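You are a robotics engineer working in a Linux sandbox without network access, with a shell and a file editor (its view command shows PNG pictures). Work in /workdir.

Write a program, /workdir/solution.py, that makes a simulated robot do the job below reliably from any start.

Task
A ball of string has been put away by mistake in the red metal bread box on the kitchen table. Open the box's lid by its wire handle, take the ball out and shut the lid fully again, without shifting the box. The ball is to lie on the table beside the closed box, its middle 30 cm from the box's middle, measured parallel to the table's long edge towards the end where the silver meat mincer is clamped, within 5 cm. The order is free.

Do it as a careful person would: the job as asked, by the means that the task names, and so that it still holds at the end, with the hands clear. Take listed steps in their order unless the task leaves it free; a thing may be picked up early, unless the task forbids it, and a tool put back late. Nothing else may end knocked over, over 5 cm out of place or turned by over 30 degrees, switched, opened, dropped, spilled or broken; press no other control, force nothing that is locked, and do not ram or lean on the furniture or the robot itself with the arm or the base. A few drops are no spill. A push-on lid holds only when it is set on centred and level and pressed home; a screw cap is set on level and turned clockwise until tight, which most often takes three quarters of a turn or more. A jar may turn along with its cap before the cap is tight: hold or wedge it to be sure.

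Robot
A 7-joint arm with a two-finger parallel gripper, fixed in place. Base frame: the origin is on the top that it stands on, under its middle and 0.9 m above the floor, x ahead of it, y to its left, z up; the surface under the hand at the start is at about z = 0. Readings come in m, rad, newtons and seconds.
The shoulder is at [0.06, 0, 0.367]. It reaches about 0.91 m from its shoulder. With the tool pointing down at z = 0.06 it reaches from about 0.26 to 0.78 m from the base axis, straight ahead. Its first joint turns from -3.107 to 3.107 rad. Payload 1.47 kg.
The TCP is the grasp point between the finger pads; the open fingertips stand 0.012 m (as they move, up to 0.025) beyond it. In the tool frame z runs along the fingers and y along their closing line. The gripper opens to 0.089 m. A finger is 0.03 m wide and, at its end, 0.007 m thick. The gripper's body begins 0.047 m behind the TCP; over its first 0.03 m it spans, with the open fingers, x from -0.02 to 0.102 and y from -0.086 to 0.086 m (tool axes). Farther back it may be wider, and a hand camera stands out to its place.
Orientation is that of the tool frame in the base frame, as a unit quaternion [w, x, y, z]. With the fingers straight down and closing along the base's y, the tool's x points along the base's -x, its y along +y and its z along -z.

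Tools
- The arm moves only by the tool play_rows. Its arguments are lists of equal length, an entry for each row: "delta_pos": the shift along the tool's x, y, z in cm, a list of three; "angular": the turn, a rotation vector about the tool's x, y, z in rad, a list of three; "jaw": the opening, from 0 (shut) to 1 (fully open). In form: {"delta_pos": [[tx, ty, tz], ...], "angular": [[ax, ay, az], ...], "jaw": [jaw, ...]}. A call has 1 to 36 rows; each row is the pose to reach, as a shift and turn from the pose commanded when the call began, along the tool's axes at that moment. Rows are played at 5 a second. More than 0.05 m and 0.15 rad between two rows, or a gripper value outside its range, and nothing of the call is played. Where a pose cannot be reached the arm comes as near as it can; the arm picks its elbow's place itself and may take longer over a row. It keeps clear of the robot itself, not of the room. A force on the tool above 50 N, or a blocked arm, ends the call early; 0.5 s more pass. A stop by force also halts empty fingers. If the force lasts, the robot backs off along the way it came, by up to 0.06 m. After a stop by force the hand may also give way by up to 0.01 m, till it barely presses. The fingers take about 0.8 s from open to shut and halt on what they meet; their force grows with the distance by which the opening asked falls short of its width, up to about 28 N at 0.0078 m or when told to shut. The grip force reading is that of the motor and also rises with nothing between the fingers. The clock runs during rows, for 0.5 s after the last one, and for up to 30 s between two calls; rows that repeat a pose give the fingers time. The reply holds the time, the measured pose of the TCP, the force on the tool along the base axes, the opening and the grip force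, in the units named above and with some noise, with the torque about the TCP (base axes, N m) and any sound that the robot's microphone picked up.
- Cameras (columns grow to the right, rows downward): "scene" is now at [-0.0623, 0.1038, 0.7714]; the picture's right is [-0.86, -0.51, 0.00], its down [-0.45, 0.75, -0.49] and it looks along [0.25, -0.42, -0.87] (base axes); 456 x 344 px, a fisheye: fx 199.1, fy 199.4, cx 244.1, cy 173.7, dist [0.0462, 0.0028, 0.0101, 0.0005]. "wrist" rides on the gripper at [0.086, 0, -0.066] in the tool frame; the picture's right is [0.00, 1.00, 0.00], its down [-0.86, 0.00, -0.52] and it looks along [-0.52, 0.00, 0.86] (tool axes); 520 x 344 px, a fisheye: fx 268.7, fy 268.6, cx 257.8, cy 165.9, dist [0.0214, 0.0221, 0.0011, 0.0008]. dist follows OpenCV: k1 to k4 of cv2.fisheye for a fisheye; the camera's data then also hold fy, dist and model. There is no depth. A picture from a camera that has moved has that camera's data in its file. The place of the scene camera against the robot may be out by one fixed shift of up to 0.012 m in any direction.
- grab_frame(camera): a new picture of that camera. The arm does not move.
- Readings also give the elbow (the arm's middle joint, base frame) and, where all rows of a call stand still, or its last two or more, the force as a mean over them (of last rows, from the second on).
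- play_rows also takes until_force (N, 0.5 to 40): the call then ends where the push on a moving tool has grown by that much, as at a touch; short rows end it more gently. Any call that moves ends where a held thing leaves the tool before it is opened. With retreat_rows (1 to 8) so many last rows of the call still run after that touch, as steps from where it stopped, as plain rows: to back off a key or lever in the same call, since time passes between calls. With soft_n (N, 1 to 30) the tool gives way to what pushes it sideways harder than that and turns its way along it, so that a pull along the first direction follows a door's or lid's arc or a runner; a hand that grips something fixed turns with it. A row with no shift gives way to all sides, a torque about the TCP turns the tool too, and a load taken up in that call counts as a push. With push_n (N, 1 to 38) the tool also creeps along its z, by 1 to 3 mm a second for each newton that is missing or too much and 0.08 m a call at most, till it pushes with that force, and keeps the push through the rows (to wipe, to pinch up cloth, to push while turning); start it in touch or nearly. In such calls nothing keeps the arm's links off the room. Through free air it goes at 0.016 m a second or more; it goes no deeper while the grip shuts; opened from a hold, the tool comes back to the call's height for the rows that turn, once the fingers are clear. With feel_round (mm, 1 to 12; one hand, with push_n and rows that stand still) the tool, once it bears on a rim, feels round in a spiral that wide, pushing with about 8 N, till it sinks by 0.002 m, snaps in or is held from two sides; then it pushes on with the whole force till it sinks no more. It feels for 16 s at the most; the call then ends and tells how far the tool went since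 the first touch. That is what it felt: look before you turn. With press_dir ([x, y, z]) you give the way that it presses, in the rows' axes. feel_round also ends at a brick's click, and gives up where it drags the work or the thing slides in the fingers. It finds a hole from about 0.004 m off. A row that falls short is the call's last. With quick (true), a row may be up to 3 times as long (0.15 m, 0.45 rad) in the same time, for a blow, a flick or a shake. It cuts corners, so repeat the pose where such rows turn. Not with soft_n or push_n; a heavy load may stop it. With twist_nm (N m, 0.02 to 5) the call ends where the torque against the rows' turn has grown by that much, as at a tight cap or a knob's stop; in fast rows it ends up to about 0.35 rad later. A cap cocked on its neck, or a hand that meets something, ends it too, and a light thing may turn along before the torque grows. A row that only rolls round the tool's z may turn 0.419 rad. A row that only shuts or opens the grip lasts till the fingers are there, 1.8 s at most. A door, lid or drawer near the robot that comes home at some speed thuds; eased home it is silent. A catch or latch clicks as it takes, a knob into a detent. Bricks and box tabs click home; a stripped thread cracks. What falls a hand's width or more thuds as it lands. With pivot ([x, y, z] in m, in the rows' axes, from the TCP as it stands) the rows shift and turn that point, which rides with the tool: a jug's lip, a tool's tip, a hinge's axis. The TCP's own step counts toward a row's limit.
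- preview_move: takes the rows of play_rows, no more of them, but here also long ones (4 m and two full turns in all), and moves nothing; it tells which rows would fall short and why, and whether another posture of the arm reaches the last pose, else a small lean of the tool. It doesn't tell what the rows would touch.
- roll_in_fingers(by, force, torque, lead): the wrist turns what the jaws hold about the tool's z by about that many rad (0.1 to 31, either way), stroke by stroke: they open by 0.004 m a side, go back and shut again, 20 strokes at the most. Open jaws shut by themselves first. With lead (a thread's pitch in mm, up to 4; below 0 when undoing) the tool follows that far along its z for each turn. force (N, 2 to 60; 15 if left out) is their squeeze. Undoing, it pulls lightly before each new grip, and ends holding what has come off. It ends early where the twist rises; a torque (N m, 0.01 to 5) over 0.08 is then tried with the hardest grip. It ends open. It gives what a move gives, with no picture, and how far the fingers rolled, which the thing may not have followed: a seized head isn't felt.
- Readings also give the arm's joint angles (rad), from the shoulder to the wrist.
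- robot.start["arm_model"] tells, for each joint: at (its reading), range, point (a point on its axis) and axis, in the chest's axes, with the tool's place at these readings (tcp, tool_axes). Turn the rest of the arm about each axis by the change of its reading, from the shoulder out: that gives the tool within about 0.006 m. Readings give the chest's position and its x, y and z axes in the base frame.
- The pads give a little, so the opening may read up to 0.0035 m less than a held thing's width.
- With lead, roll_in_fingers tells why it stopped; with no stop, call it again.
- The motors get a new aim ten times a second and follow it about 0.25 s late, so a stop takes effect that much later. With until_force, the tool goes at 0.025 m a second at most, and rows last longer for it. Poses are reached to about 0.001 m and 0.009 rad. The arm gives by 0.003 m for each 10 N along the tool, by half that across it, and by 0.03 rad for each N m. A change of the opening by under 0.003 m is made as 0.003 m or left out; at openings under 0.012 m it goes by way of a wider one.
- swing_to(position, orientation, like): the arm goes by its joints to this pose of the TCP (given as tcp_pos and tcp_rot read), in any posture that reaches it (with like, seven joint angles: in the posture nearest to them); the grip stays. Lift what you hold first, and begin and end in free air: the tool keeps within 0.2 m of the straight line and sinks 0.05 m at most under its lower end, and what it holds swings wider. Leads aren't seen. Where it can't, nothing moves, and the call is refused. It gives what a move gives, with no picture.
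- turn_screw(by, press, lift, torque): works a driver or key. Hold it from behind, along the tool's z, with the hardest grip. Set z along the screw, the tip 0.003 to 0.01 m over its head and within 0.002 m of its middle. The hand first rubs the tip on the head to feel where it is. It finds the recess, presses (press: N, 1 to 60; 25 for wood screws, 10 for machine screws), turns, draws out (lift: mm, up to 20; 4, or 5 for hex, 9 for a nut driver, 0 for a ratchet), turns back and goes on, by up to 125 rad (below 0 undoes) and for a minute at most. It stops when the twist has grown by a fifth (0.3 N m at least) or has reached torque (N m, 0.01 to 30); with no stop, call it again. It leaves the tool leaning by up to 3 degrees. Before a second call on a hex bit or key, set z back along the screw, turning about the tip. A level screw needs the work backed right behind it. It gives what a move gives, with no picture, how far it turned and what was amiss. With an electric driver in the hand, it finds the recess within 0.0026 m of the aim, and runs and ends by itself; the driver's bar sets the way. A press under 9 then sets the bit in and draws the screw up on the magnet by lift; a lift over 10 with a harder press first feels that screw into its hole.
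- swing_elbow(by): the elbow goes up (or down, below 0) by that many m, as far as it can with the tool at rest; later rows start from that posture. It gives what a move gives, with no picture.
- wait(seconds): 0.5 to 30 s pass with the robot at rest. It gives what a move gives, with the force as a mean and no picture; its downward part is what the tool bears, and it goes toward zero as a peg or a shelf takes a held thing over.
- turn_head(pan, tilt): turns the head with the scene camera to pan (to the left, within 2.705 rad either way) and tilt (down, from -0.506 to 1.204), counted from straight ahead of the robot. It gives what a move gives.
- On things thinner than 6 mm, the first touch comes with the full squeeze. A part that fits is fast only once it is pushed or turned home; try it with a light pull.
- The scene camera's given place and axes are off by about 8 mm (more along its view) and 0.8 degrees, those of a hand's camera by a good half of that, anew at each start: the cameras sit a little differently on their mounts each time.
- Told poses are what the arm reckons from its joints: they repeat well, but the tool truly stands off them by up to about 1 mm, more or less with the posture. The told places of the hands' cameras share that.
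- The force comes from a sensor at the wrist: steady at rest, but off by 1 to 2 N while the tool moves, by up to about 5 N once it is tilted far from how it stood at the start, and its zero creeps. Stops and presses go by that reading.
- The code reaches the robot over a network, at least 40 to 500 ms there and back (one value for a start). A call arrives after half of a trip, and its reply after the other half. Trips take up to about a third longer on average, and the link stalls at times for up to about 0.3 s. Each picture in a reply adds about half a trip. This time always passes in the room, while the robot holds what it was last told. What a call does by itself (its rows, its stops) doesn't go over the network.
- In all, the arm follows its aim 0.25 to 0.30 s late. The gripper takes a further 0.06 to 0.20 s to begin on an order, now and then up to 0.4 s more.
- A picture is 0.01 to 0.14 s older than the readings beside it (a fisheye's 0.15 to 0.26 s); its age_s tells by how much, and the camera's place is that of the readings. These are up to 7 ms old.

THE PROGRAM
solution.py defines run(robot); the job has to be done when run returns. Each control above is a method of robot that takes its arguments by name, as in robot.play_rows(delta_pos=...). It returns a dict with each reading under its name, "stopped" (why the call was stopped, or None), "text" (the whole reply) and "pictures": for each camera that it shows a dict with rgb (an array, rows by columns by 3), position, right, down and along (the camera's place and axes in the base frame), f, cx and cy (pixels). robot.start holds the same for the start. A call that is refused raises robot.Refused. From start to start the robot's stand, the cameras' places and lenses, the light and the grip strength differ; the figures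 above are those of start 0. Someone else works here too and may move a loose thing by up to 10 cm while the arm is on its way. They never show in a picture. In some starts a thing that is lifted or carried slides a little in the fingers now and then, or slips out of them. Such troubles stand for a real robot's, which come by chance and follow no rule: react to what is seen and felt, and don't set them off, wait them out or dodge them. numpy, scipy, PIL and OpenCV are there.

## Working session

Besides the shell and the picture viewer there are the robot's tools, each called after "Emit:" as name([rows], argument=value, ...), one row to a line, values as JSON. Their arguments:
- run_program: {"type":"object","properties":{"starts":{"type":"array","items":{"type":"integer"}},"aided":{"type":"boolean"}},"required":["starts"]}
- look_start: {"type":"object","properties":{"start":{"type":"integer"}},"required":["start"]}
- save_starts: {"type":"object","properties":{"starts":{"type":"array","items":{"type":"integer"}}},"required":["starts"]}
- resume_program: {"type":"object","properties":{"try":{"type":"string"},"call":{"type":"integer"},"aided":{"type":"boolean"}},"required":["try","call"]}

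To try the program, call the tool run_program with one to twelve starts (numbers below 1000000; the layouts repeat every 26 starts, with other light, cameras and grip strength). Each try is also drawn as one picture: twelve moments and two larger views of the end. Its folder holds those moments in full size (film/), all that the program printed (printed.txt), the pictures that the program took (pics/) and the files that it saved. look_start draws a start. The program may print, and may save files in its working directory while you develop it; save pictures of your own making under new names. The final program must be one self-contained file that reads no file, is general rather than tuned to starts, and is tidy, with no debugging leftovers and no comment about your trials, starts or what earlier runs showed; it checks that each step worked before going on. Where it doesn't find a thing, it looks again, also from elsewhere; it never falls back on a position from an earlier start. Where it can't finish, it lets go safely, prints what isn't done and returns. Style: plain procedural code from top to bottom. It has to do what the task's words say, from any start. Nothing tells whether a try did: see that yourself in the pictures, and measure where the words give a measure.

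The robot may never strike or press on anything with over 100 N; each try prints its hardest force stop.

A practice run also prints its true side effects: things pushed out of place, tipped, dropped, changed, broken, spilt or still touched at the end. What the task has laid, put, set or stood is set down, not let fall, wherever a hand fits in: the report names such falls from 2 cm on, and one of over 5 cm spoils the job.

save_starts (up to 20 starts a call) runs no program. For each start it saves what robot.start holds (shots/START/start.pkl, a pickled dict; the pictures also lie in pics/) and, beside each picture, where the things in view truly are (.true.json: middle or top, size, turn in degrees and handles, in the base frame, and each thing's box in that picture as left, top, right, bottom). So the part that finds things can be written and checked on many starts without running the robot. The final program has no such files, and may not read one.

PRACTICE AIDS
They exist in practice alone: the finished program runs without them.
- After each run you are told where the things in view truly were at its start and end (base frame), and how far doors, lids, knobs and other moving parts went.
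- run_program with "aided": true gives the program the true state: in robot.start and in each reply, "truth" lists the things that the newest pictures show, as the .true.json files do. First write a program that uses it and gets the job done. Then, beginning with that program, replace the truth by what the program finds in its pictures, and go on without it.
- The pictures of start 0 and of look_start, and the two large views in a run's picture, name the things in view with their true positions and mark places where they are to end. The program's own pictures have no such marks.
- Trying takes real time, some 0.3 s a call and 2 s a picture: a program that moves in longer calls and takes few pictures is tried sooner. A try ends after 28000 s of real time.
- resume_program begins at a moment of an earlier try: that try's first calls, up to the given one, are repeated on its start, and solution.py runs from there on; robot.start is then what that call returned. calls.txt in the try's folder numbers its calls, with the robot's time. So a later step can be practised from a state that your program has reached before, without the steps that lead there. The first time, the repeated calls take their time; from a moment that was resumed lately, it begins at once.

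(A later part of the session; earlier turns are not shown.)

```bash
cd /workdir; python3 -c "
import json,pickle
for i in range(26):
    s=pickle.load(open(f'shots/{i}/start.pkl','rb'))
    print(i,s.get('head pan, tilt'),s['pictures']['scene']['position'], s['tcp_pos'], s['joint angles'], s['chest position'])
    seen=set()
    for c in ['scene','wrist']:
        t=json.load(open(f'shots/{i}/pics/000_{c}.true.json'))
        for th in t['things']:
            if th['name'] in seen: continue
            seen.add(th['name'])
            print('   ',*[v for k,v in th.items() if k not in('box','moves','foot_top_z','tilt')])
"
```

```text
0 [-1.03, 1.056] [-0.0623  0.1038  0.7714] [0.3726, -0.2696, 0.3873] [-0.827, -0.222, 0.105, 2.1, 0.024, 1.262, 2.409] [0.0001, 0.0001, 0.367]
    bread bin lid [0.215, -0.569, 0.116] [[0.151, -0.505, 0.053]] [0.71, 0.71, 0.0] [0.294, -0.647, 0.01] -0.0 [0.0, 78.0]
    kitchen table [-0.174, -0.205, -0.45] [0.833, 1.684, 0.9] -135.0
1 None [0.3934 0.4949 0.7482] [0.1668, -0.3835, 0.4054] [-1.403, -0.276, 0.091, 2.1, 0.026, 1.316, 1.819] [0.0001, -0.0001, 0.367]
    bread bin lid [0.321, -0.604, 0.116] [[0.257, -0.54, 0.053]] [0.71, 0.71, 0.0] [0.4, -0.682, 0.01] -0.0 [0.0, 78.0]
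    kitchen table [-0.068, -0.241, -0.45] [0.833, 1.684, 0.9] -135.0
    samovar tap [0.008, -0.515, 0.178] [[0.008, -0.515, 0.181]] [0.0, 0.0, 1.0] [0.008, -0.515, 0.16] 0.0 [0.0, 90.0]
    samovar lid [-0.085, -0.608, 0.319] [0.162, 0.162, 0.053] 135.0 [[-0.041, -0.652, 0.332], [-0.129, -0.564, 0.332], [-0.085, -0.608, 0.335]]
    piezo gas lighter [-0.273, -0.446, 0.38] [0.225, 0.028, 0.02] 135.0 [[-0.227, -0.495, 0.38]]
2 None [0.4029 0.4874 0.7507] [0.3309, -0.3239, 0.4373] [-0.827, -0.192, -0.042, 1.93, -0.007, 1.403, 2.271] [-0.0, 0.0001, 0.3668]
    bread bin lid [0.286, -0.569, 0.116] [[0.222, -0.505, 0.053]] [0.71, 0.71, 0.0] [0.364, -0.647, 0.01] -0.0 [0.0, 78.0]
    kitchen table [-0.104, -0.205, -0.45] [0.833, 1.684, 0.9] -135.0
3 None [ 0.2328 -0.5054  0.7514] [-0.0366, -0.4743, 0.3769] [-1.759, 0.021, -0.014, 1.873, 0.0, 1.248, 1.368] [0.0001, -0.0, 0.367]
    bread bin lid [0.215, -0.569, 0.116] [[0.151, -0.505, 0.053]] [0.71, 0.71, 0.0] [0.294, -0.647, 0.01] -0.0 [0.0, 78.0]
    kitchen table [-0.174, -0.205, -0.45] [0.833, 1.684, 0.9] -135.0
    samovar lid [-0.191, -0.573, 0.319] [0.162, 0.162, 0.053] 135.0 [[-0.147, -0.617, 0.332], [-0.235, -0.529, 0.332], [-0.191, -0.573, 0.335]]
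    samovar tap [-0.097, -0.479, 0.178] [[-0.097, -0.479, 0.181]] [0.0, 0.0, 1.0] [-0.097, -0.479, 0.16] 0.0 [0.0, 90.0]
    electric samovar [-0.165, -0.547, 0.15] [0.298, 0.273, 0.3] 135.0 [[-0.092, -0.672, 0.275], [-0.29, -0.474, 0.275]]
    coffee mill crank [-0.29, -0.276, 0.181] [[-0.308, -0.258, 0.194]] [0.0, 0.0, -1.0] [-0.254, -0.311, 0.15] -0.0 [0.0, 360.0]
    samovar switch [-0.126, -0.637, 0.042] [[-0.124, -0.64, 0.041]] [-0.71, -0.71, 0.0] [-0.128, -0.636, 0.042] -12.0 [-12.0, 12.0]
    coffee mill [-0.254, -0.311, 0.075] [0.13, 0.13, 0.15] 135.0
    electric samovar plug [-0.167, -0.818, 0.12] [0.036, 0.04, 0.043] 135.0
4 None [0.405  0.4862 0.752 ] [-0.0256, -0.3573, 0.3659] [-1.904, -0.372, 0.086, 2.295, 0.035, 1.215, 1.306] [0.0002, -0.0001, 0.3671]
    bread bin lid [0.321, -0.604, 0.116] [[0.257, -0.54, 0.053]] [0.71, 0.71, 0.0] [0.4, -0.682, 0.01] -0.0 [0.0, 78.0]
    kitchen table [-0.068, -0.241, -0.45] [0.833, 1.684, 0.9] -135.0
    samovar tap [0.008, -0.515, 0.178] [[0.008, -0.515, 0.181]] [0.0, 0.0, 1.0] [0.008, -0.515, 0.16] 0.0 [0.0, 90.0]
    coffee mill crank [-0.184, -0.311, 0.181] [[-0.202, -0.293, 0.194]] [0.0, 0.0, -1.0] [-0.148, -0.346, 0.15] -0.0 [0.0, 360.0]
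    piezo gas lighter [-0.273, -0.446, 0.38] [0.225, 0.028, 0.02] 135.0 [[-0.227, -0.495, 0.38]]
    samovar lid [-0.085, -0.608, 0.319] [0.162, 0.162, 0.053] 135.0 [[-0.041, -0.652, 0.332], [-0.129, -0.564, 0.332], [-0.085, -0.608, 0.335]]
    coffee mill [-0.148, -0.346, 0.075] [0.13, 0.13, 0.15] 135.0
    nutcracker lever [-0.252, -0.209, 0.163] [[-0.228, -0.185, 0.234]] [-0.71, 0.71, 0.0] [-0.294, -0.252, 0.054] 0.2 [0.0, 66.0]
    coffee bean glass [-0.064, -0.233, 0.053] [0.073, 0.073, 0.105] -135.0
    coffee mill drawer [-0.143, -0.341, 0.026] [[-0.099, -0.297, 0.032]] [0.71, 0.71, 0.0] -0.0 [0.0, 0.082]
    electric samovar [-0.059, -0.583, 0.15] [0.298, 0.273, 0.3] 135.0 [[0.014, -0.707, 0.275], [-0.184, -0.509, 0.275]]
    long match box [-0.429, -0.307, 0.381] [0.125, 0.06, 0.022] 135.0
    sifter crank [-0.367, -0.268, 0.117] [[-0.359, -0.26, 0.105]] [-0.71, -0.71, 0.0] [-0.388, -0.289, 0.14] 0.0 [0.0, 360.0]
    lever nutcracker [-0.214, -0.171, 0.033] [0.265, 0.08, 0.066] 45.0
5 None [ 0.0646 -0.6429  0.5935] [0.3787, -0.1894, 0.4057] [-0.639, -0.37, 0.086, 2.18, 0.031, 1.328, 2.576] [0.0, 0.0002, 0.3671]
    bread bin lid [0.286, -0.569, 0.116] [[0.222, -0.505, 0.053]] [0.71, 0.71, 0.0] [0.364, -0.647, 0.01] -0.0 [0.0, 78.0]
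    kitchen table [-0.104, -0.205, -0.45] [0.833, 1.684, 0.9] -135.0
6 None [0.4074 0.4841 0.595 ] [0.0923, -0.5017, 0.3883] [-1.487, 0.082, -0.019, 1.766, 0.002, 1.293, 1.634] [-0.0, 0.0, 0.367]
    bread bin lid [0.215, -0.569, 0.116] [[0.151, -0.505, 0.053]] [0.71, 0.71, 0.0] [0.294, -0.647, 0.01] -0.0 [0.0, 78.0]
    kitchen table [-0.174, -0.205, -0.45] [0.833, 1.684, 0.9] -135.0
    samovar tap [-0.097, -0.479, 0.178] [[-0.097, -0.479, 0.181]] [0.0, 0.0, 1.0] [-0.097, -0.479, 0.16] 0.0 [0.0, 90.0]
    bread bin [0.262, -0.616, 0.093] [0.38, 0.262, 0.185] -135.0
    electric samovar [-0.165, -0.547, 0.15] [0.298, 0.273, 0.3] 135.0 [[-0.092, -0.672, 0.275], [-0.29, -0.474, 0.275]]
    samovar switch [-0.126, -0.637, 0.042] [[-0.124, -0.64, 0.041]] [-0.71, -0.71, 0.0] [-0.128, -0.636, 0.042] -12.0 [-12.0, 12.0]
7 None [0.3981 0.4814 0.7567] [-0.0581, -0.4278, 0.3765] [-1.869, -0.113, 0.026, 2.023, 0.003, 1.232, 1.299] [0.0001, 0.0, 0.367]
    bread bin lid [0.322, -0.604, 0.116] [[0.257, -0.54, 0.053]] [0.71, 0.71, 0.0] [0.4, -0.682, 0.01] -0.0 [0.0, 78.0]
    kitchen table [-0.068, -0.241, -0.45] [0.833, 1.684, 0.9] -135.0
    samovar lid [-0.085, -0.608, 0.319] [0.162, 0.162, 0.053] 135.0 [[-0.041, -0.652, 0.332], [-0.129, -0.564, 0.332], [-0.085, -0.608, 0.335]]
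    samovar tap [0.009, -0.515, 0.178] [[0.009, -0.515, 0.181]] [0.0, 0.0, 1.0] [0.009, -0.515, 0.16] 0.0 [0.0, 90.0]
    coffee mill crank [-0.184, -0.311, 0.181] [[-0.201, -0.293, 0.194]] [0.0, 0.0, -1.0] [-0.148, -0.347, 0.15] -0.0 [0.0, 360.0]
    electric samovar [-0.059, -0.583, 0.15] [0.298, 0.273, 0.3] 135.0 [[0.014, -0.707, 0.275], [-0.184, -0.509, 0.275]]
    coffee mill [-0.148, -0.347, 0.075] [0.13, 0.13, 0.15] 135.0
    nutcracker lever [-0.252, -0.209, 0.163] [[-0.228, -0.185, 0.234]] [-0.71, 0.71, 0.0] [-0.294, -0.252, 0.054] 0.2 [0.0, 66.0]
    coffee bean glass [-0.064, -0.233, 0.053] [0.073, 0.073, 0.105] -135.0
    long match box [-0.428, -0.307, 0.381] [0.125, 0.06, 0.022] 135.0
    flour canister [-0.272, -0.517, 0.735] [0.136, 0.136, 0.17] 140.0
    yellow wrapped sweet [-0.279, -0.485, 0.011] [0.058, 0.02, 0.012] -137.0
    sifter crank [-0.367, -0.268, 0.117] [[-0.359, -0.26, 0.105]] [-0.71, -0.71, 0.0] [-0.388, -0.289, 0.14] 0.0 [0.0, 360.0]
    blue wrapped sweet [-0.297, -0.467, 0.011] [0.058, 0.02, 0.012] -131.0
    sweet dish [-0.297, -0.467, 0.011] [0.16, 0.152, 0.022] 176.0
    red wrapped sweet [-0.315, -0.448, 0.011] [0.058, 0.02, 0.012] -133.0
8 None [ 0.0563 -0.6444  0.7482] [-0.136, -0.4545, 0.3553] [-1.955, 0.068, -0.024, 1.88, 0.003, 1.196, 1.161] [0.0001, 0.0001, 0.3669]
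    bread bin lid [0.286, -0.569, 0.116] [[0.222, -0.505, 0.053]] [0.71, 0.71, 0.0] [0.364, -0.647, 0.01] -0.0 [0.0, 78.0]
    kitchen table [-0.104, -0.205, -0.45] [0.833, 1.684, 0.9] -135.0
    samovar lid [-0.12, -0.573, 0.319] [0.162, 0.162, 0.053] 135.0 [[-0.076, -0.617, 0.332], [-0.164, -0.529, 0.332], [-0.12, -0.573, 0.335]]
    piezo gas lighter [-0.308, -0.411, 0.38] [0.225, 0.028, 0.02] 135.0 [[-0.262, -0.46, 0.38]]
    samovar tap [-0.027, -0.479, 0.178] [[-0.027, -0.479, 0.181]] [0.0, 0.0, 1.0] [-0.027, -0.479, 0.16] 0.0 [0.0, 90.0]
    coffee mill crank [-0.219, -0.276, 0.181] [[-0.237, -0.258, 0.194]] [0.0, 0.0, -1.0] [-0.184, -0.311, 0.15] -0.0 [0.0, 360.0]
    electric samovar [-0.095, -0.547, 0.15] [0.298, 0.273, 0.3] 135.0 [[-0.021, -0.672, 0.275], [-0.219, -0.474, 0.275]]
    coffee mill [-0.184, -0.311, 0.075] [0.13, 0.13, 0.15] 135.0
    nutcracker lever [-0.287, -0.174, 0.163] [[-0.263, -0.15, 0.234]] [-0.71, 0.71, 0.0] [-0.329, -0.216, 0.054] 0.2 [0.0, 66.0]
    long match [-0.46, -0.267, 0.377] [0.101, 0.006, 0.006] 135.0 [[-0.438, -0.289, 0.376]]
    long match box [-0.464, -0.272, 0.381] [0.125, 0.06, 0.022] 135.0
    sweet dish [-0.332, -0.431, 0.011] [0.16, 0.152, 0.022] 176.0
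    coffee bean glass [-0.099, -0.198, 0.053] [0.073, 0.073, 0.105] -135.0
    red wrapped sweet [-0.351, -0.413, 0.011] [0.058, 0.02, 0.012] -133.0
9 None [ 0.389  -0.507   0.7508] [0.1455, -0.3763, 0.358] [-1.454, -0.302, 0.096, 2.258, 0.03, 1.183, 1.768] [-0.0001, 0.0001, 0.3668]
    bread bin lid [0.215, -0.569, 0.116] [[0.151, -0.505, 0.053]] [0.71, 0.71, 0.0] [0.294, -0.647, 0.01] -0.0 [0.0, 78.0]
    kitchen table [-0.174, -0.205, -0.45] [0.833, 1.684, 0.9] -135.0
    samovar tap [-0.097, -0.479, 0.178] [[-0.097, -0.479, 0.181]] [0.0, 0.0, 1.0] [-0.097, -0.479, 0.16] 0.0 [0.0, 90.0]
    samovar lid [-0.191, -0.573, 0.319] [0.162, 0.162, 0.053] 135.0 [[-0.147, -0.617, 0.332], [-0.235, -0.529, 0.332], [-0.191, -0.573, 0.335]]
    bread bin [0.262, -0.616, 0.093] [0.38, 0.262, 0.185] -135.0
10 None [ 0.0536 -0.4947  0.7475] [0.4027, -0.2284, 0.3496] [-0.716, -0.209, 0.119, 2.196, 0.026, 1.152, 2.531] [0.0, -0.0, 0.3671]
    bread bin lid [0.322, -0.604, 0.116] [[0.257, -0.54, 0.053]] [0.71, 0.71, 0.0] [0.4, -0.682, 0.01] -0.0 [0.0, 78.0]
    kitchen table [-0.068, -0.241, -0.45] [0.833, 1.684, 0.9] -135.0
11 None [ 0.2172 -0.4916  0.7484] [0.3041, -0.3485, 0.3817] [-1.035, -0.176, 0.068, 2.073, 0.012, 1.246, 2.169] [0.0003, 0.0001, 0.3668]
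    bread bin lid [0.286, -0.569, 0.116] [[0.222, -0.505, 0.053]] [0.71, 0.71, 0.0] [0.364, -0.647, 0.01] -0.0 [0.0, 78.0]
    kitchen table [-0.104, -0.205, -0.45] [0.833, 1.684, 0.9] -135.0
    samovar tap [-0.027, -0.479, 0.178] [[-0.027, -0.479, 0.181]] [0.0, 0.0, 1.0] [-0.027, -0.479, 0.16] 0.0 [0.0, 90.0]
    bread bin [0.333, -0.616, 0.093] [0.38, 0.262, 0.185] -135.0
12 None [ 0.2274 -0.4981  0.7479] [-0.1127, -0.4489, 0.4118] [-1.937, 0.005, 0.0, 1.792, 0.0, 1.346, 1.204] [-0.0001, 0.0001, 0.3671]
    bread bin lid [0.321, -0.604, 0.116] [[0.257, -0.54, 0.053]] [0.71, 0.71, 0.0] [0.4, -0.682, 0.01] -0.0 [0.0, 78.0]
    kitchen table [-0.068, -0.241, -0.45] [0.833, 1.684, 0.9] -135.0
    lighter trigger [-0.239, -0.453, 0.38] [[-0.236, -0.449, 0.38]] [-0.71, -0.71, 0.0] -0.0 [0.0, 0.007]
    piezo gas lighter [-0.273, -0.446, 0.38] [0.225, 0.028, 0.02] 135.0 [[-0.227, -0.495, 0.38]]
    samovar lid [-0.085, -0.608, 0.319] [0.162, 0.162, 0.053] 135.0 [[-0.041, -0.652, 0.332], [-0.129, -0.564, 0.332], [-0.085, -0.608, 0.335]]
    samovar tap [0.008, -0.515, 0.178] [[0.008, -0.515, 0.181]] [0.0, 0.0, 1.0] [0.008, -0.515, 0.16] 0.0 [0.0, 90.0]
    coffee mill crank [-0.184, -0.311, 0.181] [[-0.202, -0.293, 0.194]] [0.0, 0.0, -1.0] [-0.148, -0.346, 0.15] -0.0 [0.0, 360.0]
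    electric samovar [-0.059, -0.583, 0.15] [0.298, 0.273, 0.3] 135.0 [[0.014, -0.707, 0.275], [-0.184, -0.509, 0.275]]
    nutcracker lever [-0.252, -0.209, 0.163] [[-0.228, -0.185, 0.234]] [-0.71, 0.71, 0.0] [-0.294, -0.252, 0.054] 0.2 [0.0, 66.0]
    coffee mill [-0.148, -0.346, 0.075] [0.13, 0.13, 0.15] 135.0
    coffee mill drawer [-0.143, -0.341, 0.026] [[-0.099, -0.297, 0.032]] [0.71, 0.71, 0.0] -0.0 [0.0, 0.082]
    sifter crank [-0.367, -0.268, 0.117] [[-0.359, -0.26, 0.105]] [-0.71, -0.71, 0.0] [-0.388, -0.289, 0.14] 0.0 [0.0, 360.0]
    coffee bean glass [-0.064, -0.233, 0.053] [0.073, 0.073, 0.105] -135.0
    yellow wrapped sweet [-0.279, -0.485, 0.011] [0.058, 0.02, 0.012] -137.0
    blue wrapped sweet [-0.297, -0.467, 0.011] [0.058, 0.02, 0.012] -131.0
    sweet dish [-0.297, -0.467, 0.011] [0.16, 0.152, 0.022] 176.0
13 None [0.4019 0.4793 0.6005] [-0.12, -0.4447, 0.3871] [-1.951, 0.003, -0.003, 1.864, 0.0, 1.274, 1.185] [-0.0003, -0.0002, 0.3671]
    bread bin lid [0.286, -0.569, 0.116] [[0.222, -0.505, 0.053]] [0.71, 0.71, 0.0] [0.364, -0.647, 0.01] -0.0 [0.0, 78.0]
    kitchen table [-0.104, -0.205, -0.45] [0.833, 1.684, 0.9] -135.0
    samovar lid [-0.12, -0.573, 0.319] [0.162, 0.162, 0.053] 135.0 [[-0.076, -0.617, 0.332], [-0.164, -0.529, 0.332], [-0.12, -0.573, 0.335]]
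    piezo gas lighter [-0.308, -0.411, 0.38] [0.225, 0.028, 0.02] 135.0 [[-0.262, -0.46, 0.38]]
    lighter trigger [-0.275, -0.418, 0.38] [[-0.271, -0.414, 0.38]] [-0.71, -0.71, 0.0] -0.0 [0.0, 0.007]
    samovar tap [-0.027, -0.479, 0.178] [[-0.027, -0.479, 0.181]] [0.0, 0.0, 1.0] [-0.027, -0.479, 0.16] 0.0 [0.0, 90.0]
    coffee mill crank [-0.219, -0.276, 0.181] [[-0.237, -0.258, 0.194]] [0.0, 0.0, -1.0] [-0.184, -0.311, 0.15] -0.0 [0.0, 360.0]
    electric samovar [-0.095, -0.547, 0.15] [0.298, 0.273, 0.3] 135.0 [[-0.021, -0.672, 0.275], [-0.219, -0.474, 0.275]]
    coffee mill [-0.184, -0.311, 0.075] [0.13, 0.13, 0.15] 135.0
    long match box [-0.464, -0.272, 0.381] [0.125, 0.06, 0.022] 135.0
    nutcracker lever [-0.287, -0.174, 0.163] [[-0.263, -0.15, 0.234]] [-0.71, 0.71, 0.0] [-0.329, -0.216, 0.054] 0.2 [0.0, 66.0]
    yellow wrapped sweet [-0.314, -0.45, 0.011] [0.058, 0.02, 0.012] -137.0
    coffee bean glass [-0.099, -0.198, 0.053] [0.073, 0.073, 0.105] -135.0
    blue wrapped sweet [-0.332, -0.431, 0.011] [0.058, 0.02, 0.012] -131.0
    sweet dish [-0.332, -0.431, 0.011] [0.16, 0.152, 0.022] 176.0
    sugar canister [-0.41, -0.369, 0.728] [0.124, 0.124, 0.155] 128.0
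14 None [0.2175 0.6333 0.7542] [0.4102, -0.1889, 0.4106] [-0.84, -0.29, 0.298, 2.086, 0.086, 1.335, 2.567] [0.0001, -0.0, 0.367]
    bread bin lid [0.322, -0.604, 0.116] [[0.257, -0.54, 0.053]] [0.71, 0.71, 0.0] [0.4, -0.682, 0.01] -0.0 [0.0, 78.0]
    kitchen table [-0.068, -0.241, -0.45] [0.833, 1.684, 0.9] -135.0
15 None [0.2176 0.479  0.7615] [0.3704, -0.263, 0.4349] [-0.815, -0.244, 0.098, 1.986, 0.024, 1.4, 2.417] [-0.0, -0.0001, 0.3672]
    bread bin lid [0.286, -0.569, 0.116] [[0.222, -0.505, 0.053]] [0.71, 0.71, 0.0] [0.364, -0.647, 0.01] -0.0 [0.0, 78.0]
    kitchen table [-0.104, -0.205, -0.45] [0.833, 1.684, 0.9] -135.0
16 None [ 0.2255 -0.6463  0.7476] [0.0305, -0.5066, 0.4015] [-1.604, 0.096, -0.026, 1.714, 0.003, 1.332, 1.511] [0.0001, -0.0001, 0.3669]
    bread bin lid [0.322, -0.604, 0.116] [[0.257, -0.54, 0.053]] [0.71, 0.71, 0.0] [0.4, -0.682, 0.01] -0.0 [0.0, 78.0]
    kitchen table [-0.068, -0.241, -0.45] [0.833, 1.684, 0.9] -135.0
    samovar lid [-0.085, -0.608, 0.319] [0.162, 0.162, 0.053] 135.0 [[-0.041, -0.652, 0.332], [-0.129, -0.564, 0.332], [-0.085, -0.608, 0.335]]
    samovar tap [0.009, -0.515, 0.178] [[0.009, -0.515, 0.181]] [0.0, 0.0, 1.0] [0.009, -0.515, 0.16] 0.0 [0.0, 90.0]
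    piezo gas lighter [-0.273, -0.446, 0.38] [0.225, 0.028, 0.02] 135.0 [[-0.227, -0.495, 0.38]]
    lighter trigger [-0.239, -0.453, 0.38] [[-0.236, -0.45, 0.38]] [-0.71, -0.71, 0.0] -0.0 [0.0, 0.007]
    electric samovar [-0.059, -0.583, 0.15] [0.298, 0.273, 0.3] 135.0 [[0.014, -0.707, 0.275], [-0.184, -0.509, 0.275]]
    coffee mill crank [-0.184, -0.311, 0.181] [[-0.201, -0.293, 0.194]] [0.0, 0.0, -1.0] [-0.148, -0.347, 0.15] -0.0 [0.0, 360.0]
    coffee mill [-0.148, -0.347, 0.075] [0.13, 0.13, 0.15] 135.0
17 None [ 0.0658 -0.6452  0.7538] [0.0116, -0.3997, 0.3603] [-1.791, -0.244, 0.091, 2.199, 0.024, 1.187, 1.429] [0.0001, -0.0001, 0.367]
    bread bin lid [0.286, -0.569, 0.116] [[0.222, -0.505, 0.053]] [0.71, 0.71, 0.0] [0.364, -0.647, 0.01] -0.0 [0.0, 78.0]
    kitchen table [-0.104, -0.205, -0.45] [0.833, 1.684, 0.9] -135.0
    samovar tap [-0.027, -0.479, 0.178] [[-0.027, -0.479, 0.181]] [0.0, 0.0, 1.0] [-0.027, -0.479, 0.16] 0.0 [0.0, 90.0]
    samovar lid [-0.12, -0.573, 0.319] [0.162, 0.162, 0.053] 135.0 [[-0.076, -0.617, 0.332], [-0.164, -0.529, 0.332], [-0.12, -0.573, 0.335]]
    coffee mill crank [-0.219, -0.276, 0.181] [[-0.237, -0.258, 0.194]] [0.0, 0.0, -1.0] [-0.184, -0.311, 0.15] -0.0 [0.0, 360.0]
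    electric samovar [-0.095, -0.547, 0.15] [0.298, 0.273, 0.3] 135.0 [[-0.021, -0.672, 0.275], [-0.219, -0.474, 0.275]]
    coffee mill [-0.184, -0.311, 0.075] [0.13, 0.13, 0.15] 135.0
    coffee bean glass [-0.099, -0.198, 0.053] [0.073, 0.073, 0.105] -135.0
    coffee mill drawer [-0.179, -0.306, 0.026] [[-0.135, -0.262, 0.032]] [0.71, 0.71, 0.0] -0.0 [0.0, 0.082]
    samovar switch [-0.056, -0.637, 0.042] [[-0.053, -0.64, 0.041]] [-0.71, -0.71, 0.0] [-0.057, -0.636, 0.042] -12.0 [-12.0, 12.0]
18 None [ 0.4029 -0.6402  0.749 ] [-0.1263, -0.363, 0.4173] [-2.143, -0.243, 0.087, 2.035, 0.021, 1.349, 1.077] [0.0, 0.0001, 0.367]
    bread bin lid [0.322, -0.604, 0.116] [[0.257, -0.54, 0.053]] [0.71, 0.71, 0.0] [0.4, -0.682, 0.01] -0.0 [0.0, 78.0]
    kitchen table [-0.068, -0.241, -0.45] [0.833, 1.684, 0.9] -135.0
    lighter trigger [-0.239, -0.453, 0.38] [[-0.236, -0.45, 0.38]] [-0.71, -0.71, 0.0] -0.0 [0.0, 0.007]
    piezo gas lighter [-0.273, -0.446, 0.38] [0.225, 0.028, 0.02] 135.0 [[-0.227, -0.495, 0.38]]
    coffee mill crank [-0.184, -0.311, 0.181] [[-0.201, -0.293, 0.194]] [0.0, 0.0, -1.0] [-0.148, -0.347, 0.15] -0.0 [0.0, 360.0]
    samovar lid [-0.085, -0.608, 0.319] [0.162, 0.162, 0.053] 135.0 [[-0.041, -0.652, 0.332], [-0.129, -0.564, 0.332], [-0.085, -0.608, 0.335]]
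    samovar tap [0.009, -0.515, 0.178] [[0.009, -0.515, 0.181]] [0.0, 0.0, 1.0] [0.009, -0.515, 0.16] 0.0 [0.0, 90.0]
    nutcracker lever [-0.252, -0.209, 0.163] [[-0.228, -0.185, 0.234]] [-0.71, 0.71, 0.0] [-0.294, -0.252, 0.054] 0.2 [0.0, 66.0]
    coffee mill [-0.148, -0.347, 0.075] [0.13, 0.13, 0.15] 135.0
    coffee mill drawer [-0.143, -0.341, 0.026] [[-0.099, -0.297, 0.032]] [0.71, 0.71, 0.0] -0.0 [0.0, 0.082]
    sifter crank [-0.367, -0.268, 0.117] [[-0.359, -0.26, 0.105]] [-0.71, -0.71, 0.0] [-0.388, -0.289, 0.14] 0.0 [0.0, 360.0]
    coffee bean glass [-0.064, -0.233, 0.053] [0.073, 0.073, 0.105] -135.0
    electric samovar [-0.059, -0.583, 0.15] [0.298, 0.273, 0.3] 135.0 [[0.014, -0.707, 0.275], [-0.184, -0.509, 0.275]]
    flour sifter [-0.437, -0.338, 0.095] [0.181, 0.131, 0.19] 135.0
    garlic press lever [-0.277, -0.03, 0.16] [[-0.267, -0.019, 0.206]] [-0.71, 0.71, 0.0] [-0.3, -0.052, 0.07] 0.1 [0.0, 84.0]
19 None [ 0.3947 -0.6366  0.7518] [0.328, -0.3254, 0.3493] [-0.948, -0.173, 0.061, 2.162, 0.012, 1.154, 2.25] [0.0001, -0.0002, 0.367]
    bread bin lid [0.286, -0.569, 0.116] [[0.222, -0.505, 0.053]] [0.71, 0.71, 0.0] [0.364, -0.647, 0.01] -0.0 [0.0, 78.0]
    kitchen table [-0.104, -0.205, -0.45] [0.833, 1.684, 0.9] -135.0
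    samovar tap [-0.027, -0.479, 0.178] [[-0.027, -0.479, 0.181]] [0.0, 0.0, 1.0] [-0.027, -0.479, 0.16] 0.0 [0.0, 90.0]
    bread bin [0.333, -0.616, 0.093] [0.38, 0.262, 0.185] -135.0
20 None [0.3847 0.6373 0.7585] [0.0708, -0.5078, 0.3683] [-1.511, 0.103, -0.04, 1.799, 0.005, 1.239, 1.588] [-0.0001, -0.0002, 0.367]
    bread bin lid [0.322, -0.604, 0.116] [[0.257, -0.54, 0.053]] [0.71, 0.71, 0.0] [0.4, -0.682, 0.01] -0.0 [0.0, 78.0]
    kitchen table [-0.068, -0.241, -0.45] [0.833, 1.684, 0.9] -135.0
    samovar lid [-0.085, -0.608, 0.319] [0.162, 0.162, 0.053] 135.0 [[-0.041, -0.652, 0.332], [-0.129, -0.564, 0.332], [-0.085, -0.608, 0.335]]
    samovar tap [0.009, -0.515, 0.178] [[0.009, -0.515, 0.181]] [0.0, 0.0, 1.0] [0.009, -0.515, 0.16] 0.0 [0.0, 90.0]
    piezo gas lighter [-0.273, -0.446, 0.38] [0.225, 0.028, 0.02] 135.0 [[-0.227, -0.495, 0.38]]
    electric samovar [-0.059, -0.583, 0.15] [0.298, 0.273, 0.3] 135.0 [[0.014, -0.707, 0.275], [-0.184, -0.509, 0.275]]
    coffee mill crank [-0.184, -0.311, 0.181] [[-0.201, -0.293, 0.194]] [0.0, 0.0, -1.0] [-0.148, -0.347, 0.15] -0.0 [0.0, 360.0]
    coffee mill [-0.148, -0.347, 0.075] [0.13, 0.13, 0.15] 135.0
    coffee bean glass [-0.064, -0.233, 0.053] [0.073, 0.073, 0.105] -135.0
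21 None [0.3886 0.4927 0.7511] [-0.0468, -0.4935, 0.3563] [-1.765, 0.099, -0.019, 1.838, 0.002, 1.204, 1.356] [0.0002, 0.0, 0.3669]
    bread bin lid [0.286, -0.569, 0.116] [[0.222, -0.505, 0.053]] [0.71, 0.71, 0.0] [0.364, -0.647, 0.01] -0.0 [0.0, 78.0]
    kitchen table [-0.104, -0.205, -0.45] [0.833, 1.684, 0.9] -135.0
    samovar lid [-0.12, -0.573, 0.319] [0.162, 0.162, 0.053] 135.0 [[-0.076, -0.617, 0.332], [-0.164, -0.529, 0.332], [-0.12, -0.573, 0.335]]
    samovar tap [-0.027, -0.479, 0.178] [[-0.027, -0.479, 0.181]] [0.0, 0.0, 1.0] [-0.027, -0.479, 0.16] 0.0 [0.0, 90.0]
    piezo gas lighter [-0.308, -0.411, 0.38] [0.225, 0.028, 0.02] 135.0 [[-0.262, -0.46, 0.38]]
    electric samovar [-0.095, -0.547, 0.15] [0.298, 0.273, 0.3] 135.0 [[-0.021, -0.672, 0.275], [-0.219, -0.474, 0.275]]
    coffee mill crank [-0.219, -0.276, 0.181] [[-0.237, -0.258, 0.194]] [0.0, 0.0, -1.0] [-0.184, -0.311, 0.15] -0.0 [0.0, 360.0]
    coffee mill [-0.184, -0.311, 0.075] [0.13, 0.13, 0.15] 135.0
    electric samovar plug [-0.097, -0.818, 0.12] [0.036, 0.04, 0.043] 135.0
    coffee bean glass [-0.099, -0.198, 0.053] [0.073, 0.073, 0.105] -135.0
    yellow wrapped sweet [-0.314, -0.45, 0.011] [0.058, 0.02, 0.012] -137.0
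    nutcracker lever [-0.287, -0.174, 0.163] [[-0.263, -0.15, 0.234]] [-0.71, 0.71, 0.0] [-0.329, -0.216, 0.054] 0.2 [0.0, 66.0]
    flour canister [-0.307, -0.481, 0.735] [0.136, 0.136, 0.17] 140.0
22 None [ 0.0608 -0.645   0.75  ] [0.161, -0.4779, 0.3857] [-1.346, 0.033, -0.017, 1.834, 0.002, 1.274, 1.777] [-0.0001, 0.0, 0.367]
    bread bin lid [0.322, -0.604, 0.116] [[0.257, -0.54, 0.053]] [0.71, 0.71, 0.0] [0.4, -0.682, 0.01] -0.0 [0.0, 78.0]
    kitchen table [-0.068, -0.241, -0.45] [0.833, 1.684, 0.9] -135.0
    samovar tap [0.009, -0.515, 0.178] [[0.009, -0.515, 0.181]] [0.0, 0.0, 1.0] [0.009, -0.515, 0.16] 0.0 [0.0, 90.0]
    samovar lid [-0.085, -0.608, 0.319] [0.162, 0.162, 0.053] 135.0 [[-0.041, -0.652, 0.332], [-0.129, -0.564, 0.332], [-0.085, -0.608, 0.335]]
    lighter trigger [-0.239, -0.453, 0.38] [[-0.236, -0.45, 0.38]] [-0.71, -0.71, 0.0] -0.0 [0.0, 0.007]
    piezo gas lighter [-0.273, -0.446, 0.38] [0.225, 0.028, 0.02] 135.0 [[-0.227, -0.495, 0.38]]
    electric samovar [-0.059, -0.583, 0.15] [0.298, 0.273, 0.3] 135.0 [[0.014, -0.707, 0.275], [-0.184, -0.509, 0.275]]
    coffee mill crank [-0.184, -0.311, 0.181] [[-0.201, -0.293, 0.194]] [0.0, 0.0, -1.0] [-0.148, -0.347, 0.15] -0.0 [0.0, 360.0]
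    bread bin [0.369, -0.651, 0.093] [0.38, 0.262, 0.185] -135.0
23 None [ 0.2226 -0.4947  0.7473] [0.3878, -0.2422, 0.3322] [-0.834, -0.211, 0.185, 2.246, 0.044, 1.103, 2.47] [-0.0001, 0.0, 0.3671]
    bread bin lid [0.286, -0.569, 0.116] [[0.222, -0.505, 0.053]] [0.71, 0.71, 0.0] [0.364, -0.647, 0.01] -0.0 [0.0, 78.0]
    kitchen table [-0.104, -0.205, -0.45] [0.833, 1.684, 0.9] -135.0
24 None [0.3952 0.4891 0.59  ] [0.4473, -0.1478, 0.3677] [-1.011, -0.251, 0.586, 2.14, 0.148, 1.216, 2.651] [-0.0001, -0.0001, 0.3668]
    bread bin lid [0.322, -0.604, 0.116] [[0.257, -0.54, 0.053]] [0.71, 0.71, 0.0] [0.4, -0.682, 0.01] -0.0 [0.0, 78.0]
    kitchen table [-0.068, -0.241, -0.45] [0.833, 1.684, 0.9] -135.0
25 None [0.2238 0.6352 0.7526] [0.4738, -0.2349, 0.4365] [-0.543, -0.01, 0.026, 1.738, 0.0, 1.412, 2.625] [0.0001, -0.0, 0.367]
    bread bin lid [0.286, -0.569, 0.116] [[0.222, -0.505, 0.053]] [0.71, 0.71, 0.0] [0.364, -0.647, 0.01] -0.0 [0.0, 78.0]
    kitchen table [-0.104, -0.205, -0.45] [0.833, 1.684, 0.9] -135.0
```

```bash
mkdir -p /workdir/dev; cd /workdir; cat > solution.py <<'EOF'
import pickle
import numpy as np
from scipy.spatial.transform import Rotation as Rot

UP = np.array([0., 0., 1.])
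S = {}
LOG = []

def pose_of(r):
    w, x, y, z = r["tcp_rot"]
    return np.array(r["tcp_pos"], float), Rot.from_quat([x, y, z, w]).as_matrix()

def note(tag, r):
    p, R = pose_of(r)
    print(tag, 't', r['time'], 'p', p, 'err mm', np.round((p - S['p']) * 1e3, 1), 'rot', np.round(Rot.from_matrix(R @ S['R'].T).as_rotvec(), 4), 'F', r['force'], 'M', r['moment'], 'w', r['gripper_width'], r['gripper_force'], r['stopped'], 'q', r['joint angles'], list(r.get('pictures', {})))

def play(robot, poses, jaw, tag='', **kw):
    for i in range(0, len(poses), 36):
        part = poses[i:i + 36]
        p0, R0 = S['p'], S['R']
        r = robot.play_rows(delta_pos=[(100 * R0.T @ (p - p0)).tolist() for p, R in part],
                            angular=[Rot.from_matrix(R0.T @ R).as_rotvec().tolist() for p, R in part],
                            jaw=[float(jaw)] * len(part), **kw)
        S['p'], S['R'] = part[-1]
        note(tag, r)
        if r['stopped']:
            print(r['text'])
            S['p'], S['R'] = pose_of(r)
            break
    S['r'] = r
    return r

def line(p, R, step=0.03, turn=0.12, start=None):
    p0, R0 = start or (S['p'], S['R'])
    v = Rot.from_matrix(R0.T @ R).as_rotvec()
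    n = int(max(1, np.ceil(np.linalg.norm(p - p0) / step), np.ceil(np.linalg.norm(v) / turn)))
    return [(p0 + (p - p0) * k / n, R0 @ Rot.from_rotvec(v * k / n).as_matrix()) for k in range(1, n + 1)]

def snap(robot, tag, cam='wrist'):
    r = robot.grab_frame(camera=cam)
    LOG.append((tag, r))
    pickle.dump(LOG, open('log.pkl', 'wb'))
    return r

def tool(z, x):
    z = z / np.linalg.norm(z)
    x = x - z * (x @ z); x /= np.linalg.norm(x)
    return np.column_stack([x, np.cross(z, x), z])

def run(robot):
    S['p'], S['R'] = pose_of(robot.start)
    lid = [t for t in robot.start['truth'] if t['name'] == 'bread bin lid'][0]
    a = np.array(lid['axis']); a /= np.linalg.norm(a)
    n = np.cross(UP, a)
    piv = np.array(lid['pivot'])
    P = lambda u, v, z: np.array([piv[0], piv[1], 0]) + u * n + v * a + z * UP
    def aim(pitch, x):
        t = np.radians(pitch)
        return tool(-n * np.cos(t) - UP * np.sin(t), x)
    r = play(robot, line(P(0.25, 0, 0.40), aim(90, n)), 1, 'view')
    print(r['text'])
    snap(robot, 'v1')
    play(robot, line(P(0.25, 0, 0.25), aim(90, n)), 1, 'view2')
    snap(robot, 'v2')
    play(robot, line(P(0.25, 0, 0.13), aim(90, n)), 1, 'view3')
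    snap(robot, 'v3')
    play(robot, line(P(0.25, 0, 0.25), aim(90, n)), 1, 'view2')
    play(robot, line(P(0.27, 0, 0.22), aim(70, a)), 1, 'view4')
    snap(robot, 'v4')
    play(robot, line(P(0.27, 0, 0.12), aim(45, a)), 0.35, 'pre')
    snap(robot, 'v5')
    R = aim(45, a)
    h = P(0.201, 0, 0.053)
    play(robot, line(h - 0.012 * R[:, 2], R, 0.01), 0.35, 'in', until_force=5)
    snap(robot, 'v6')
    play(robot, [(S['p'], R)] * 4, 0, 'shut')
    snap(robot, 'v7')
    for a0 in range(0, 72, 12):
        rows = []
        for k in range(1, 7):
            th = np.radians(12.1 + a0 + 2 * k)
            R = aim(45 + (a0 + 2 * k) * 20 / 78, a)
            rows.append((P(0.2056 * np.cos(th), 0, 0.01 + 0.2056 * np.sin(th)) - 0.012 * R[:, 2], R))
        r = play(robot, rows, 0, 'arc')
        if r['stopped']: break
    snap(robot, 'v8')
    play(robot, [(S['p'], S['R'])] * 4, 0.3, 'open')
    play(robot, line(S['p'] - 0.08 * S['R'][:, 2], S['R']), 0.3, 'back')
    snap(robot, 'v9')
    play(robot, line(P(0.2, 0, 0.3), aim(90, n)), 1, 'view5')
    r = snap(robot, 'v10')
    print(r['truth'])
    play(robot, line(P(0.16, 0, 0.2), aim(75, n)), 1, 'view6')
    r = snap(robot, 'v11')
    print(r['truth'])
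    snap(robot, 'v12', 'scene')
EOF
```

```text
(no output)
```

Emit:
run_program(starts=[0], aided=true)

```text
start 0: the program ran to its end; ended at 52 s after 30 calls; force stops 0; side effects: none; picture: runs/004_start0/film.png
truly, at the start (base frame, m): bread bin lid middle [0.215, -0.569, 0.116], turned to -0.0 degrees (shut 0.0, open 78.0); kitchen table middle [-0.174, -0.205, -0.45], turned -135.0 degrees
truly, at the end (base frame, m): bread bin lid middle [0.302, -0.656, 0.163], turned to 50.8 degrees (shut 0.0, open 78.0); string ball middle [0.269, -0.622, 0.036], turned -135.0 degrees; kitchen table middle [-0.174, -0.205, -0.45], turned -135.0 degrees; bread bin middle [0.262, -0.616, 0.093], turned -135.0 degrees; samovar tap middle [-0.097, -0.479, 0.178], turned to 0.0 degrees (shut 0.0, open 90.0); electric samovar middle [-0.165, -0.547, 0.15], turned 135.0 degrees; samovar lid middle [-0.191, -0.573, 0.319], turned 135.0 degrees
truly, parts that move: bread bin lid turns from 0 (shut) to 78 (open) degrees: -0 at the start, -0 to 50.8 on the way, 50.8 at the end; samovar tap turns from 0 (shut) to 90 (open) degrees: 0 at the start, 0 to 0 on the way, 0 at the end; samovar switch turns from -12 (shut) to 12 (open) degrees: -12 at the start, -12 to -12 on the way, -12 at the end; coffee mill drawer slides from 0 (shut) to 82 (open) mm: -0 at the start, -0 to -0 on the way, -0 at the end; coffee mill crank turns from 0 (shut) to 360 (open) degrees: -0 at the start, -0 to -0 on the way, -0 at the end
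 0.162, 0.053], 'yaw': 135.0, 'tilt': 0, 'foot_top_z': [0.292, 0.345], 'handles': [[-0.147, -0.617, 0.332], [-0.235, -0.529, 0.332], [-0.191, -0.573, 0.335]]}, {'name': 'coffee bean glass', 'centre': [-0.17, -0.198, 0.053], 'size': [0.073, 0.073, 0.105], 'yaw': -135.0, 'tilt': 0, 'foot_top_z': [0.0, 0.105]}, {'name': 'coffee mill', 'centre': [-0.254, -0.311, 0.075], 'size': [0.13, 0.13, 0.15], 'yaw': 135.0, 'tilt': 0, 'foot_top_z': [0.0, 0.15]}, {'name': 'electric samovar cord', 'centre': [-0.181, -0.735, 0.019], 'corners': [[-0.152, -0.808, 0.013], [-0.242, -0.624, 0.03], [-0.242, -0.624, 0.03], [-0.157, -0.812, 0.048]], 'top_z': 0.09}, {'name': 'coffee mill drawer', 'centre': [-0.249, -0.306, 0.026], 'handles': [[-0.205, -0.262, 0.032]], 'moves': 'slides', 'axis': [0.71, 0.71, 0.0], 'now': -0.0, 'shut_open': [0.0, 0.082]}, {'name': 'electric samovar plug', 'centre': [-0.167, -0.818, 0.12], 'size': [0.036, 0.04, 0.043], 'yaw': 135.0, 'tilt': 90, 'foot_top_z': [0.1, 0.14]}]
view6 t 50.2 p [ 0.1558 -0.5126  0.1069] err mm [-25.1  21.3 -93.1] rot [-0.0957 -0.0725  0.0145] F [-0.2, 0.5, 0.5] M [-0.05, -0.01, 0.0] w 0.0888 0.2 None q [-0.531, 0.709, -0.908, 2.166, 1.503, 0.679, 1.375] []
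[{'name': 'bread bin lid', 'centre': [0.302, -0.656, 0.163], 'handles': [[0.227, -0.581, 0.193]], 'moves': 'turns', 'axis': [0.71, 0.71, 0.0], 'pivot': [0.294, -0.647, 0.01], 'now': 50.8, 'shut_open': [0.0, 78.0]}, {'name': 'string ball', 'centre': [0.269, -0.622, 0.036], 'size': [0.056, 0.056, 0.052], 'yaw': -135.0, 'tilt': 0, 'foot_top_z': [0.01, 0.062]}, {'name': 'kitchen table', 'centre': [-0.174, -0.205, -0.45], 'size': [0.833, 1.684, 0.9], 'yaw': -135.0, 'tilt': 0, 'foot_top_z': [-0.9, 0.0]}, {'name': 'bread bin', 'centre': [0.262, -0.616, 0.093], 'size': [0.38, 0.262, 0.185], 'yaw': -135.0, 'tilt': 0, 'foot_top_z': [0.0, 0.185]}, {'name': 'samovar tap', 'centre': [-0.097, -0.479, 0.178], 'handles': [[-0.097, -0.479, 0.181]], 'moves': 'turns', 'axis': [0.0, 0.0, 1.0], 'pivot': [-0.097, -0.479, 0.16], 'now': 0.0, 'shut_open': [0.0, 90.0]}, {'name': 'electric samovar', 'centre': [-0.165, -0.547, 0.15], 'size': [0.298, 0.273, 0.3], 'yaw': 135.0, 'tilt': 0, 'foot_top_z': [0.0, 0.3], 'handles': [[-0.092, -0.672, 0.275], [-0.29, -0.474, 0.275]]}, {'name': 'samovar lid', 'centre': [-0.191, -0.573, 0.319], 'size': [0.162, 0.162, 0.053], 'yaw': 135.0, 'tilt': 0, 'foot_top_z': [0.292, 0.345], 'handles': [[-0.147, -0.617, 0.332], [-0.235, -0.529, 0.332], [-0.191, -0.573, 0.335]]}]
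```

```bash
cd /workdir/runs/004_start0; ls . pics film; cut -c1-330 printed.txt; cat calls.txt | cut -c1-150 | head -8
```

```text
.:
calls.txt
film
film.png
log.pkl
pics
printed.txt
solution.py

film:
00_0s.png
01_6s.png
02_11s.png
03_18s.png
04_23s.png
05_29s.png
06_29s.png
07_36s.png
08_42s.png
09_48s.png
10_51s.png
11_52s.png

pics:
000_scene.json
000_scene.png
000_wrist.json
000_wrist.png
002_wrist.json
002_wrist.png
005_wrist.json
005_wrist.png
007_wrist.json
007_wrist.png
011_wrist.json
011_wrist.png
014_wrist.json
014_wrist.png
017_wrist.json
017_wrist.png
019_wrist.json
019_wrist.png
028_wrist.json
028_wrist.png
032_wrist.json
032_wrist.png
035_wrist.json
035_wrist.png
037_wrist.json
037_wrist.png
038_scene.json
038_scene.png
view t 3.0 p [ 0.117  -0.4711  0.4001] err mm [-0.2 -0.9  0.1] rot [0.0034 0.0029 0.0014] F [-0.3, 0.5, 0.1] M [-0.06, -0.04, 0.0] w 0.0888 0.1 None q [-1.161, -0.016, -0.286, 1.847, -0.007, 1.311, 2.48] []
time: 3.0
tcp_pos: [0.117, -0.4711, 0.4001]
tcp_rot: [-0.002, 0.382, 0.924, 0.001]
force: [-0.3, 0.5, 0.1]
moment: [-0.06, -0.04, 0.0]
gripper_width: 0.0888
gripper_force: 0.1
joint angles: [-1.161, -0.016, -0.286, 1.847, -0.007, 1.311, 2.48]
elbow: [0.0649, -0.048, 0.6609]
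joints allow a turn about the tool's z of: [0.524, -5.411]
chest position: [0.0001, 0.0001, 0.367]
chest axes: [[1.0, 0.0, 0.0], [0.0, 1.0, 0.0], [0.0, 0.0, 1.0]]
head pan, tilt: [-1.03, 1.056]
view2 t 6.0 p [ 0.1177 -0.4703  0.2495] err mm [ 0.5 -0.1 -0.5] rot [0.0015 0.0037 0.004 ] F [-0.2, 0.1, -0.1] M [0.0, -0.03, 0.0] w 0.0888 0.0 None q [-1.147, 0.113, -0.309, 2.145, 0.04, 0.892, 2.445] []
view3 t 8.6 p [ 0.1176 -0.4704  0.1309] err mm [ 0.4 -0.2  0.9] rot [-0.0018  0.0008  0.0014] F [-0.6, -0.3, 0.3] M [0.04, -0.1, 0.0] w 0.0888 0.1 None q [-1.215, 0.354, -0.23, 2.229, 0.147, 0.571, 2.37] []
view2 t 11.2 p [ 0.1173 -0.4693  0.2503] err mm [0.1 0.9 0.3] rot [-0.0018  0.0008  0.0014] F [-0.5, 0.0, 0.1] M [0.01, -0.08, 0.0] w 0.0888 0.1 None q [-1.154, 0.106, -0.302, 2.154, 0.04, 0.885, 2.447] []
view4 t 15.3 p [ 0.1028 -0.456   0.2204] err mm [-0.3  0.1  0.4] rot [-0.0023 -0.0024 -0.0017] F [-0.2, -0.1, 0.5] M [0.02, -0.02, 0.02] w 0.0888 0.0 None q [-0.03, 0.695, -1.62, 2.377, 1.274, 1.0, 3.056] []
pre t 17.8 p [ 0.1027 -0.4564  0.1197] err mm [-0.4 -0.3 -0.3] rot [-0.0022  0.      0.0055] F [0.2, 0.2, 0.6] M [0.03, 0.07, 0.0] w 0.0307 0.0 None q [-0.52, 0.677, -1.136, 2.498, 2.019, 1.11, 2.311] []
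in t 23.0 p [ 0.1462 -0.4991  0.0618] err mm [ 0.3 -0.2  0.3] rot [-0.0019  0.0013  0.0024] F [-0.3, 0.4, 0.8] M [0.02, 0.03, 0.01] w 0.0307 0.0 None q [-0.606, 0.887, -0.92, 2.307, 2.218, 1.1, 2.34] []
shut t 25.9 p [ 0.146  -0.4987  0.0616] err mm [0.1 0.2 0.1] rot [-0.0009 -0.0011  0.0014] F [-0.7, 1.1, 0.7] M [0.03, -0.01, -0.05] w 0.0079 27.5 None q [-0.606, 0.887, -0.92, 2.309, 2.22, 1.1, 2.342] []
arc t 28.9 p [ 0.1552 -0.5081  0.1019] err mm [-0.4  0.5 -1. ] rot [0.0068 0.0031 0.0012] F [-1.3, 3.1, -2.5] M [0.18, 0.12, 0.06] w 0.0076 27.5 None q [-0.52, 0.78, -0.998, 2.295, 2.056, 0.977, 2.485] []
arc t 31.2 p [ 0.1708 -0.5233  0.1403] err mm [-0.4  0.9 -0.2] rot [ 0.0034  0.004  -0.0005] F [-1.5, 4.5, -0.7] M [0.0, 0.18, -0.05] w 0.0079 27.7 None q [-0.428, 0.719, -1.073, 2.251, 1.899, 0.887, 2.66] []
arc t 33.4 p [ 0.1921 -0.5447  0.1735] err mm [0.2 0.2 0.7] rot [ 0.0021 -0.0002 -0.0005] F [-2.2, 2.8, -0.8] M [0.07, 0.04, 0.06] w 0.0079 28.0 None q [-0.379, 0.696, -1.11, 2.162, 1.724, 0.836, 2.862] []
arc t 36.0 p [ 0.2169 -0.5698  0.1985] err mm [-0.   0.1  0.2] rot [-0.0021 -0.0058  0.0008] F [-1.4, 2.0, 0.3] M [0.02, 0.06, 0.03] w 0.0079 27.3 None q [-0.377, 0.71, -1.11, 2.044, 1.571, 0.826, 3.058] []
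arc t 37.4 p [ 0.2218 -0.5745  0.2026] err mm [-23.3  23.6 -13.5] rot [-0.0475 -0.0421  0.0017] F [0.5, 1.3, -2.7] M [0.13, -0.09, -0.29] w 0.0079 27.6 None q [-0.307, 0.826, -1.222, 2.028, 1.646, 0.934, 3.075] []
arc t 38.6 p [ 0.2229 -0.5754  0.2032] err mm [-52.4  52.9 -22. ] rot [-0.0879 -0.0795 -0.0006] F [0.8, 1.6, -3.2] M [0.05, -0.08, -0.3] w 0.0079 27.8 None q [-0.377, 0.712, -1.105, 2.025, 1.566, 0.815, 3.075] []
open t 41.8 p [ 0.2232 -0.5758  0.2033] err mm [-52.1  52.5 -21.9] rot [-0.0879 -0.0795 -0.0006] F [-0.1, 0.4, 0.7] M [-0.01, 0.03, -0.01] w 0.0267 0.1 None q [-0.377, 0.714, -1.105, 2.023, 1.566, 0.815, 3.077] []
back t 43.1 p [ 0.218  -0.5709  0.2144] err mm [-32.   32.1 -82.4] rot [-0.0994 -0.0782  0.0164] F [-0.1, 0.1, 0.9] M [0.04, 0.04, 0.0] w 0.0267 0.1 None q [-0.335, 0.705, -1.164, 2.049, 1.564, 0.843, 3.056] []
view5 t 47.6 p [ 0.1193 -0.4761  0.201 ] err mm [-33.3  29.5 -99. ] rot [-0.095  -0.0776  0.0195] F [0.1, 0.0, 0.2] M [0.01, 0.01, 0.0] w 0.0888 0.1 None q [-0.206, 0.595, -1.337, 2.211, 0.892, 0.88, 1.815] []
[{'name': 'bread bin lid', 'centre': [0.302, -0.656, 0.163], 'handles': [[0.227, -0.581, 0.193]], 'moves': 'turns', 'axis': [0.71, 0.71, 0.0], 'pivot': [0.294, -0.647, 0.01], 'now': 50.8, 'shut_open': [0.0, 78.0]}, {'name': 'string ball', 'centre': [0.269, -0.622, 0.036], 'size': [0.056, 0.056, 0.052], 'yaw': -135.0, 'tilt': 0, 
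view6 t 50.2 p [ 0.1558 -0.5126  0.1069] err mm [-25.1  21.3 -93.1] rot [-0.0957 -0.0725  0.0145] F [-0.2, 0.5, 0.5] M [-0.05, -0.01, 0.0] w 0.0888 0.2 None q [-0.531, 0.709, -0.908, 2.166, 1.503, 0.679, 1.375] []
[{'name': 'bread bin lid', 'centre': [0.302, -0.656, 0.163], 'handles': [[0.227, -0.581, 0.193]], 'moves': 'turns', 'axis': [0.71, 0.71, 0.0], 'pivot': [0.294, -0.647, 0.01], 'now': 50.8, 'shut_open': [0.0, 78.0]}, {'name': 'string ball', 'centre': [0.269, -0.622, 0.036], 'size': [0.056, 0.056, 0.052], 'yaw': -135.0, 'tilt': 0, 
1 3.0 s play_rows
2 3.5 s grab_frame
3 6.0 s play_rows
4 6.5 s grab_frame
5 8.6 s play_rows
6 9.1 s grab_frame
7 11.2 s play_rows
8 15.3 s play_rows
```

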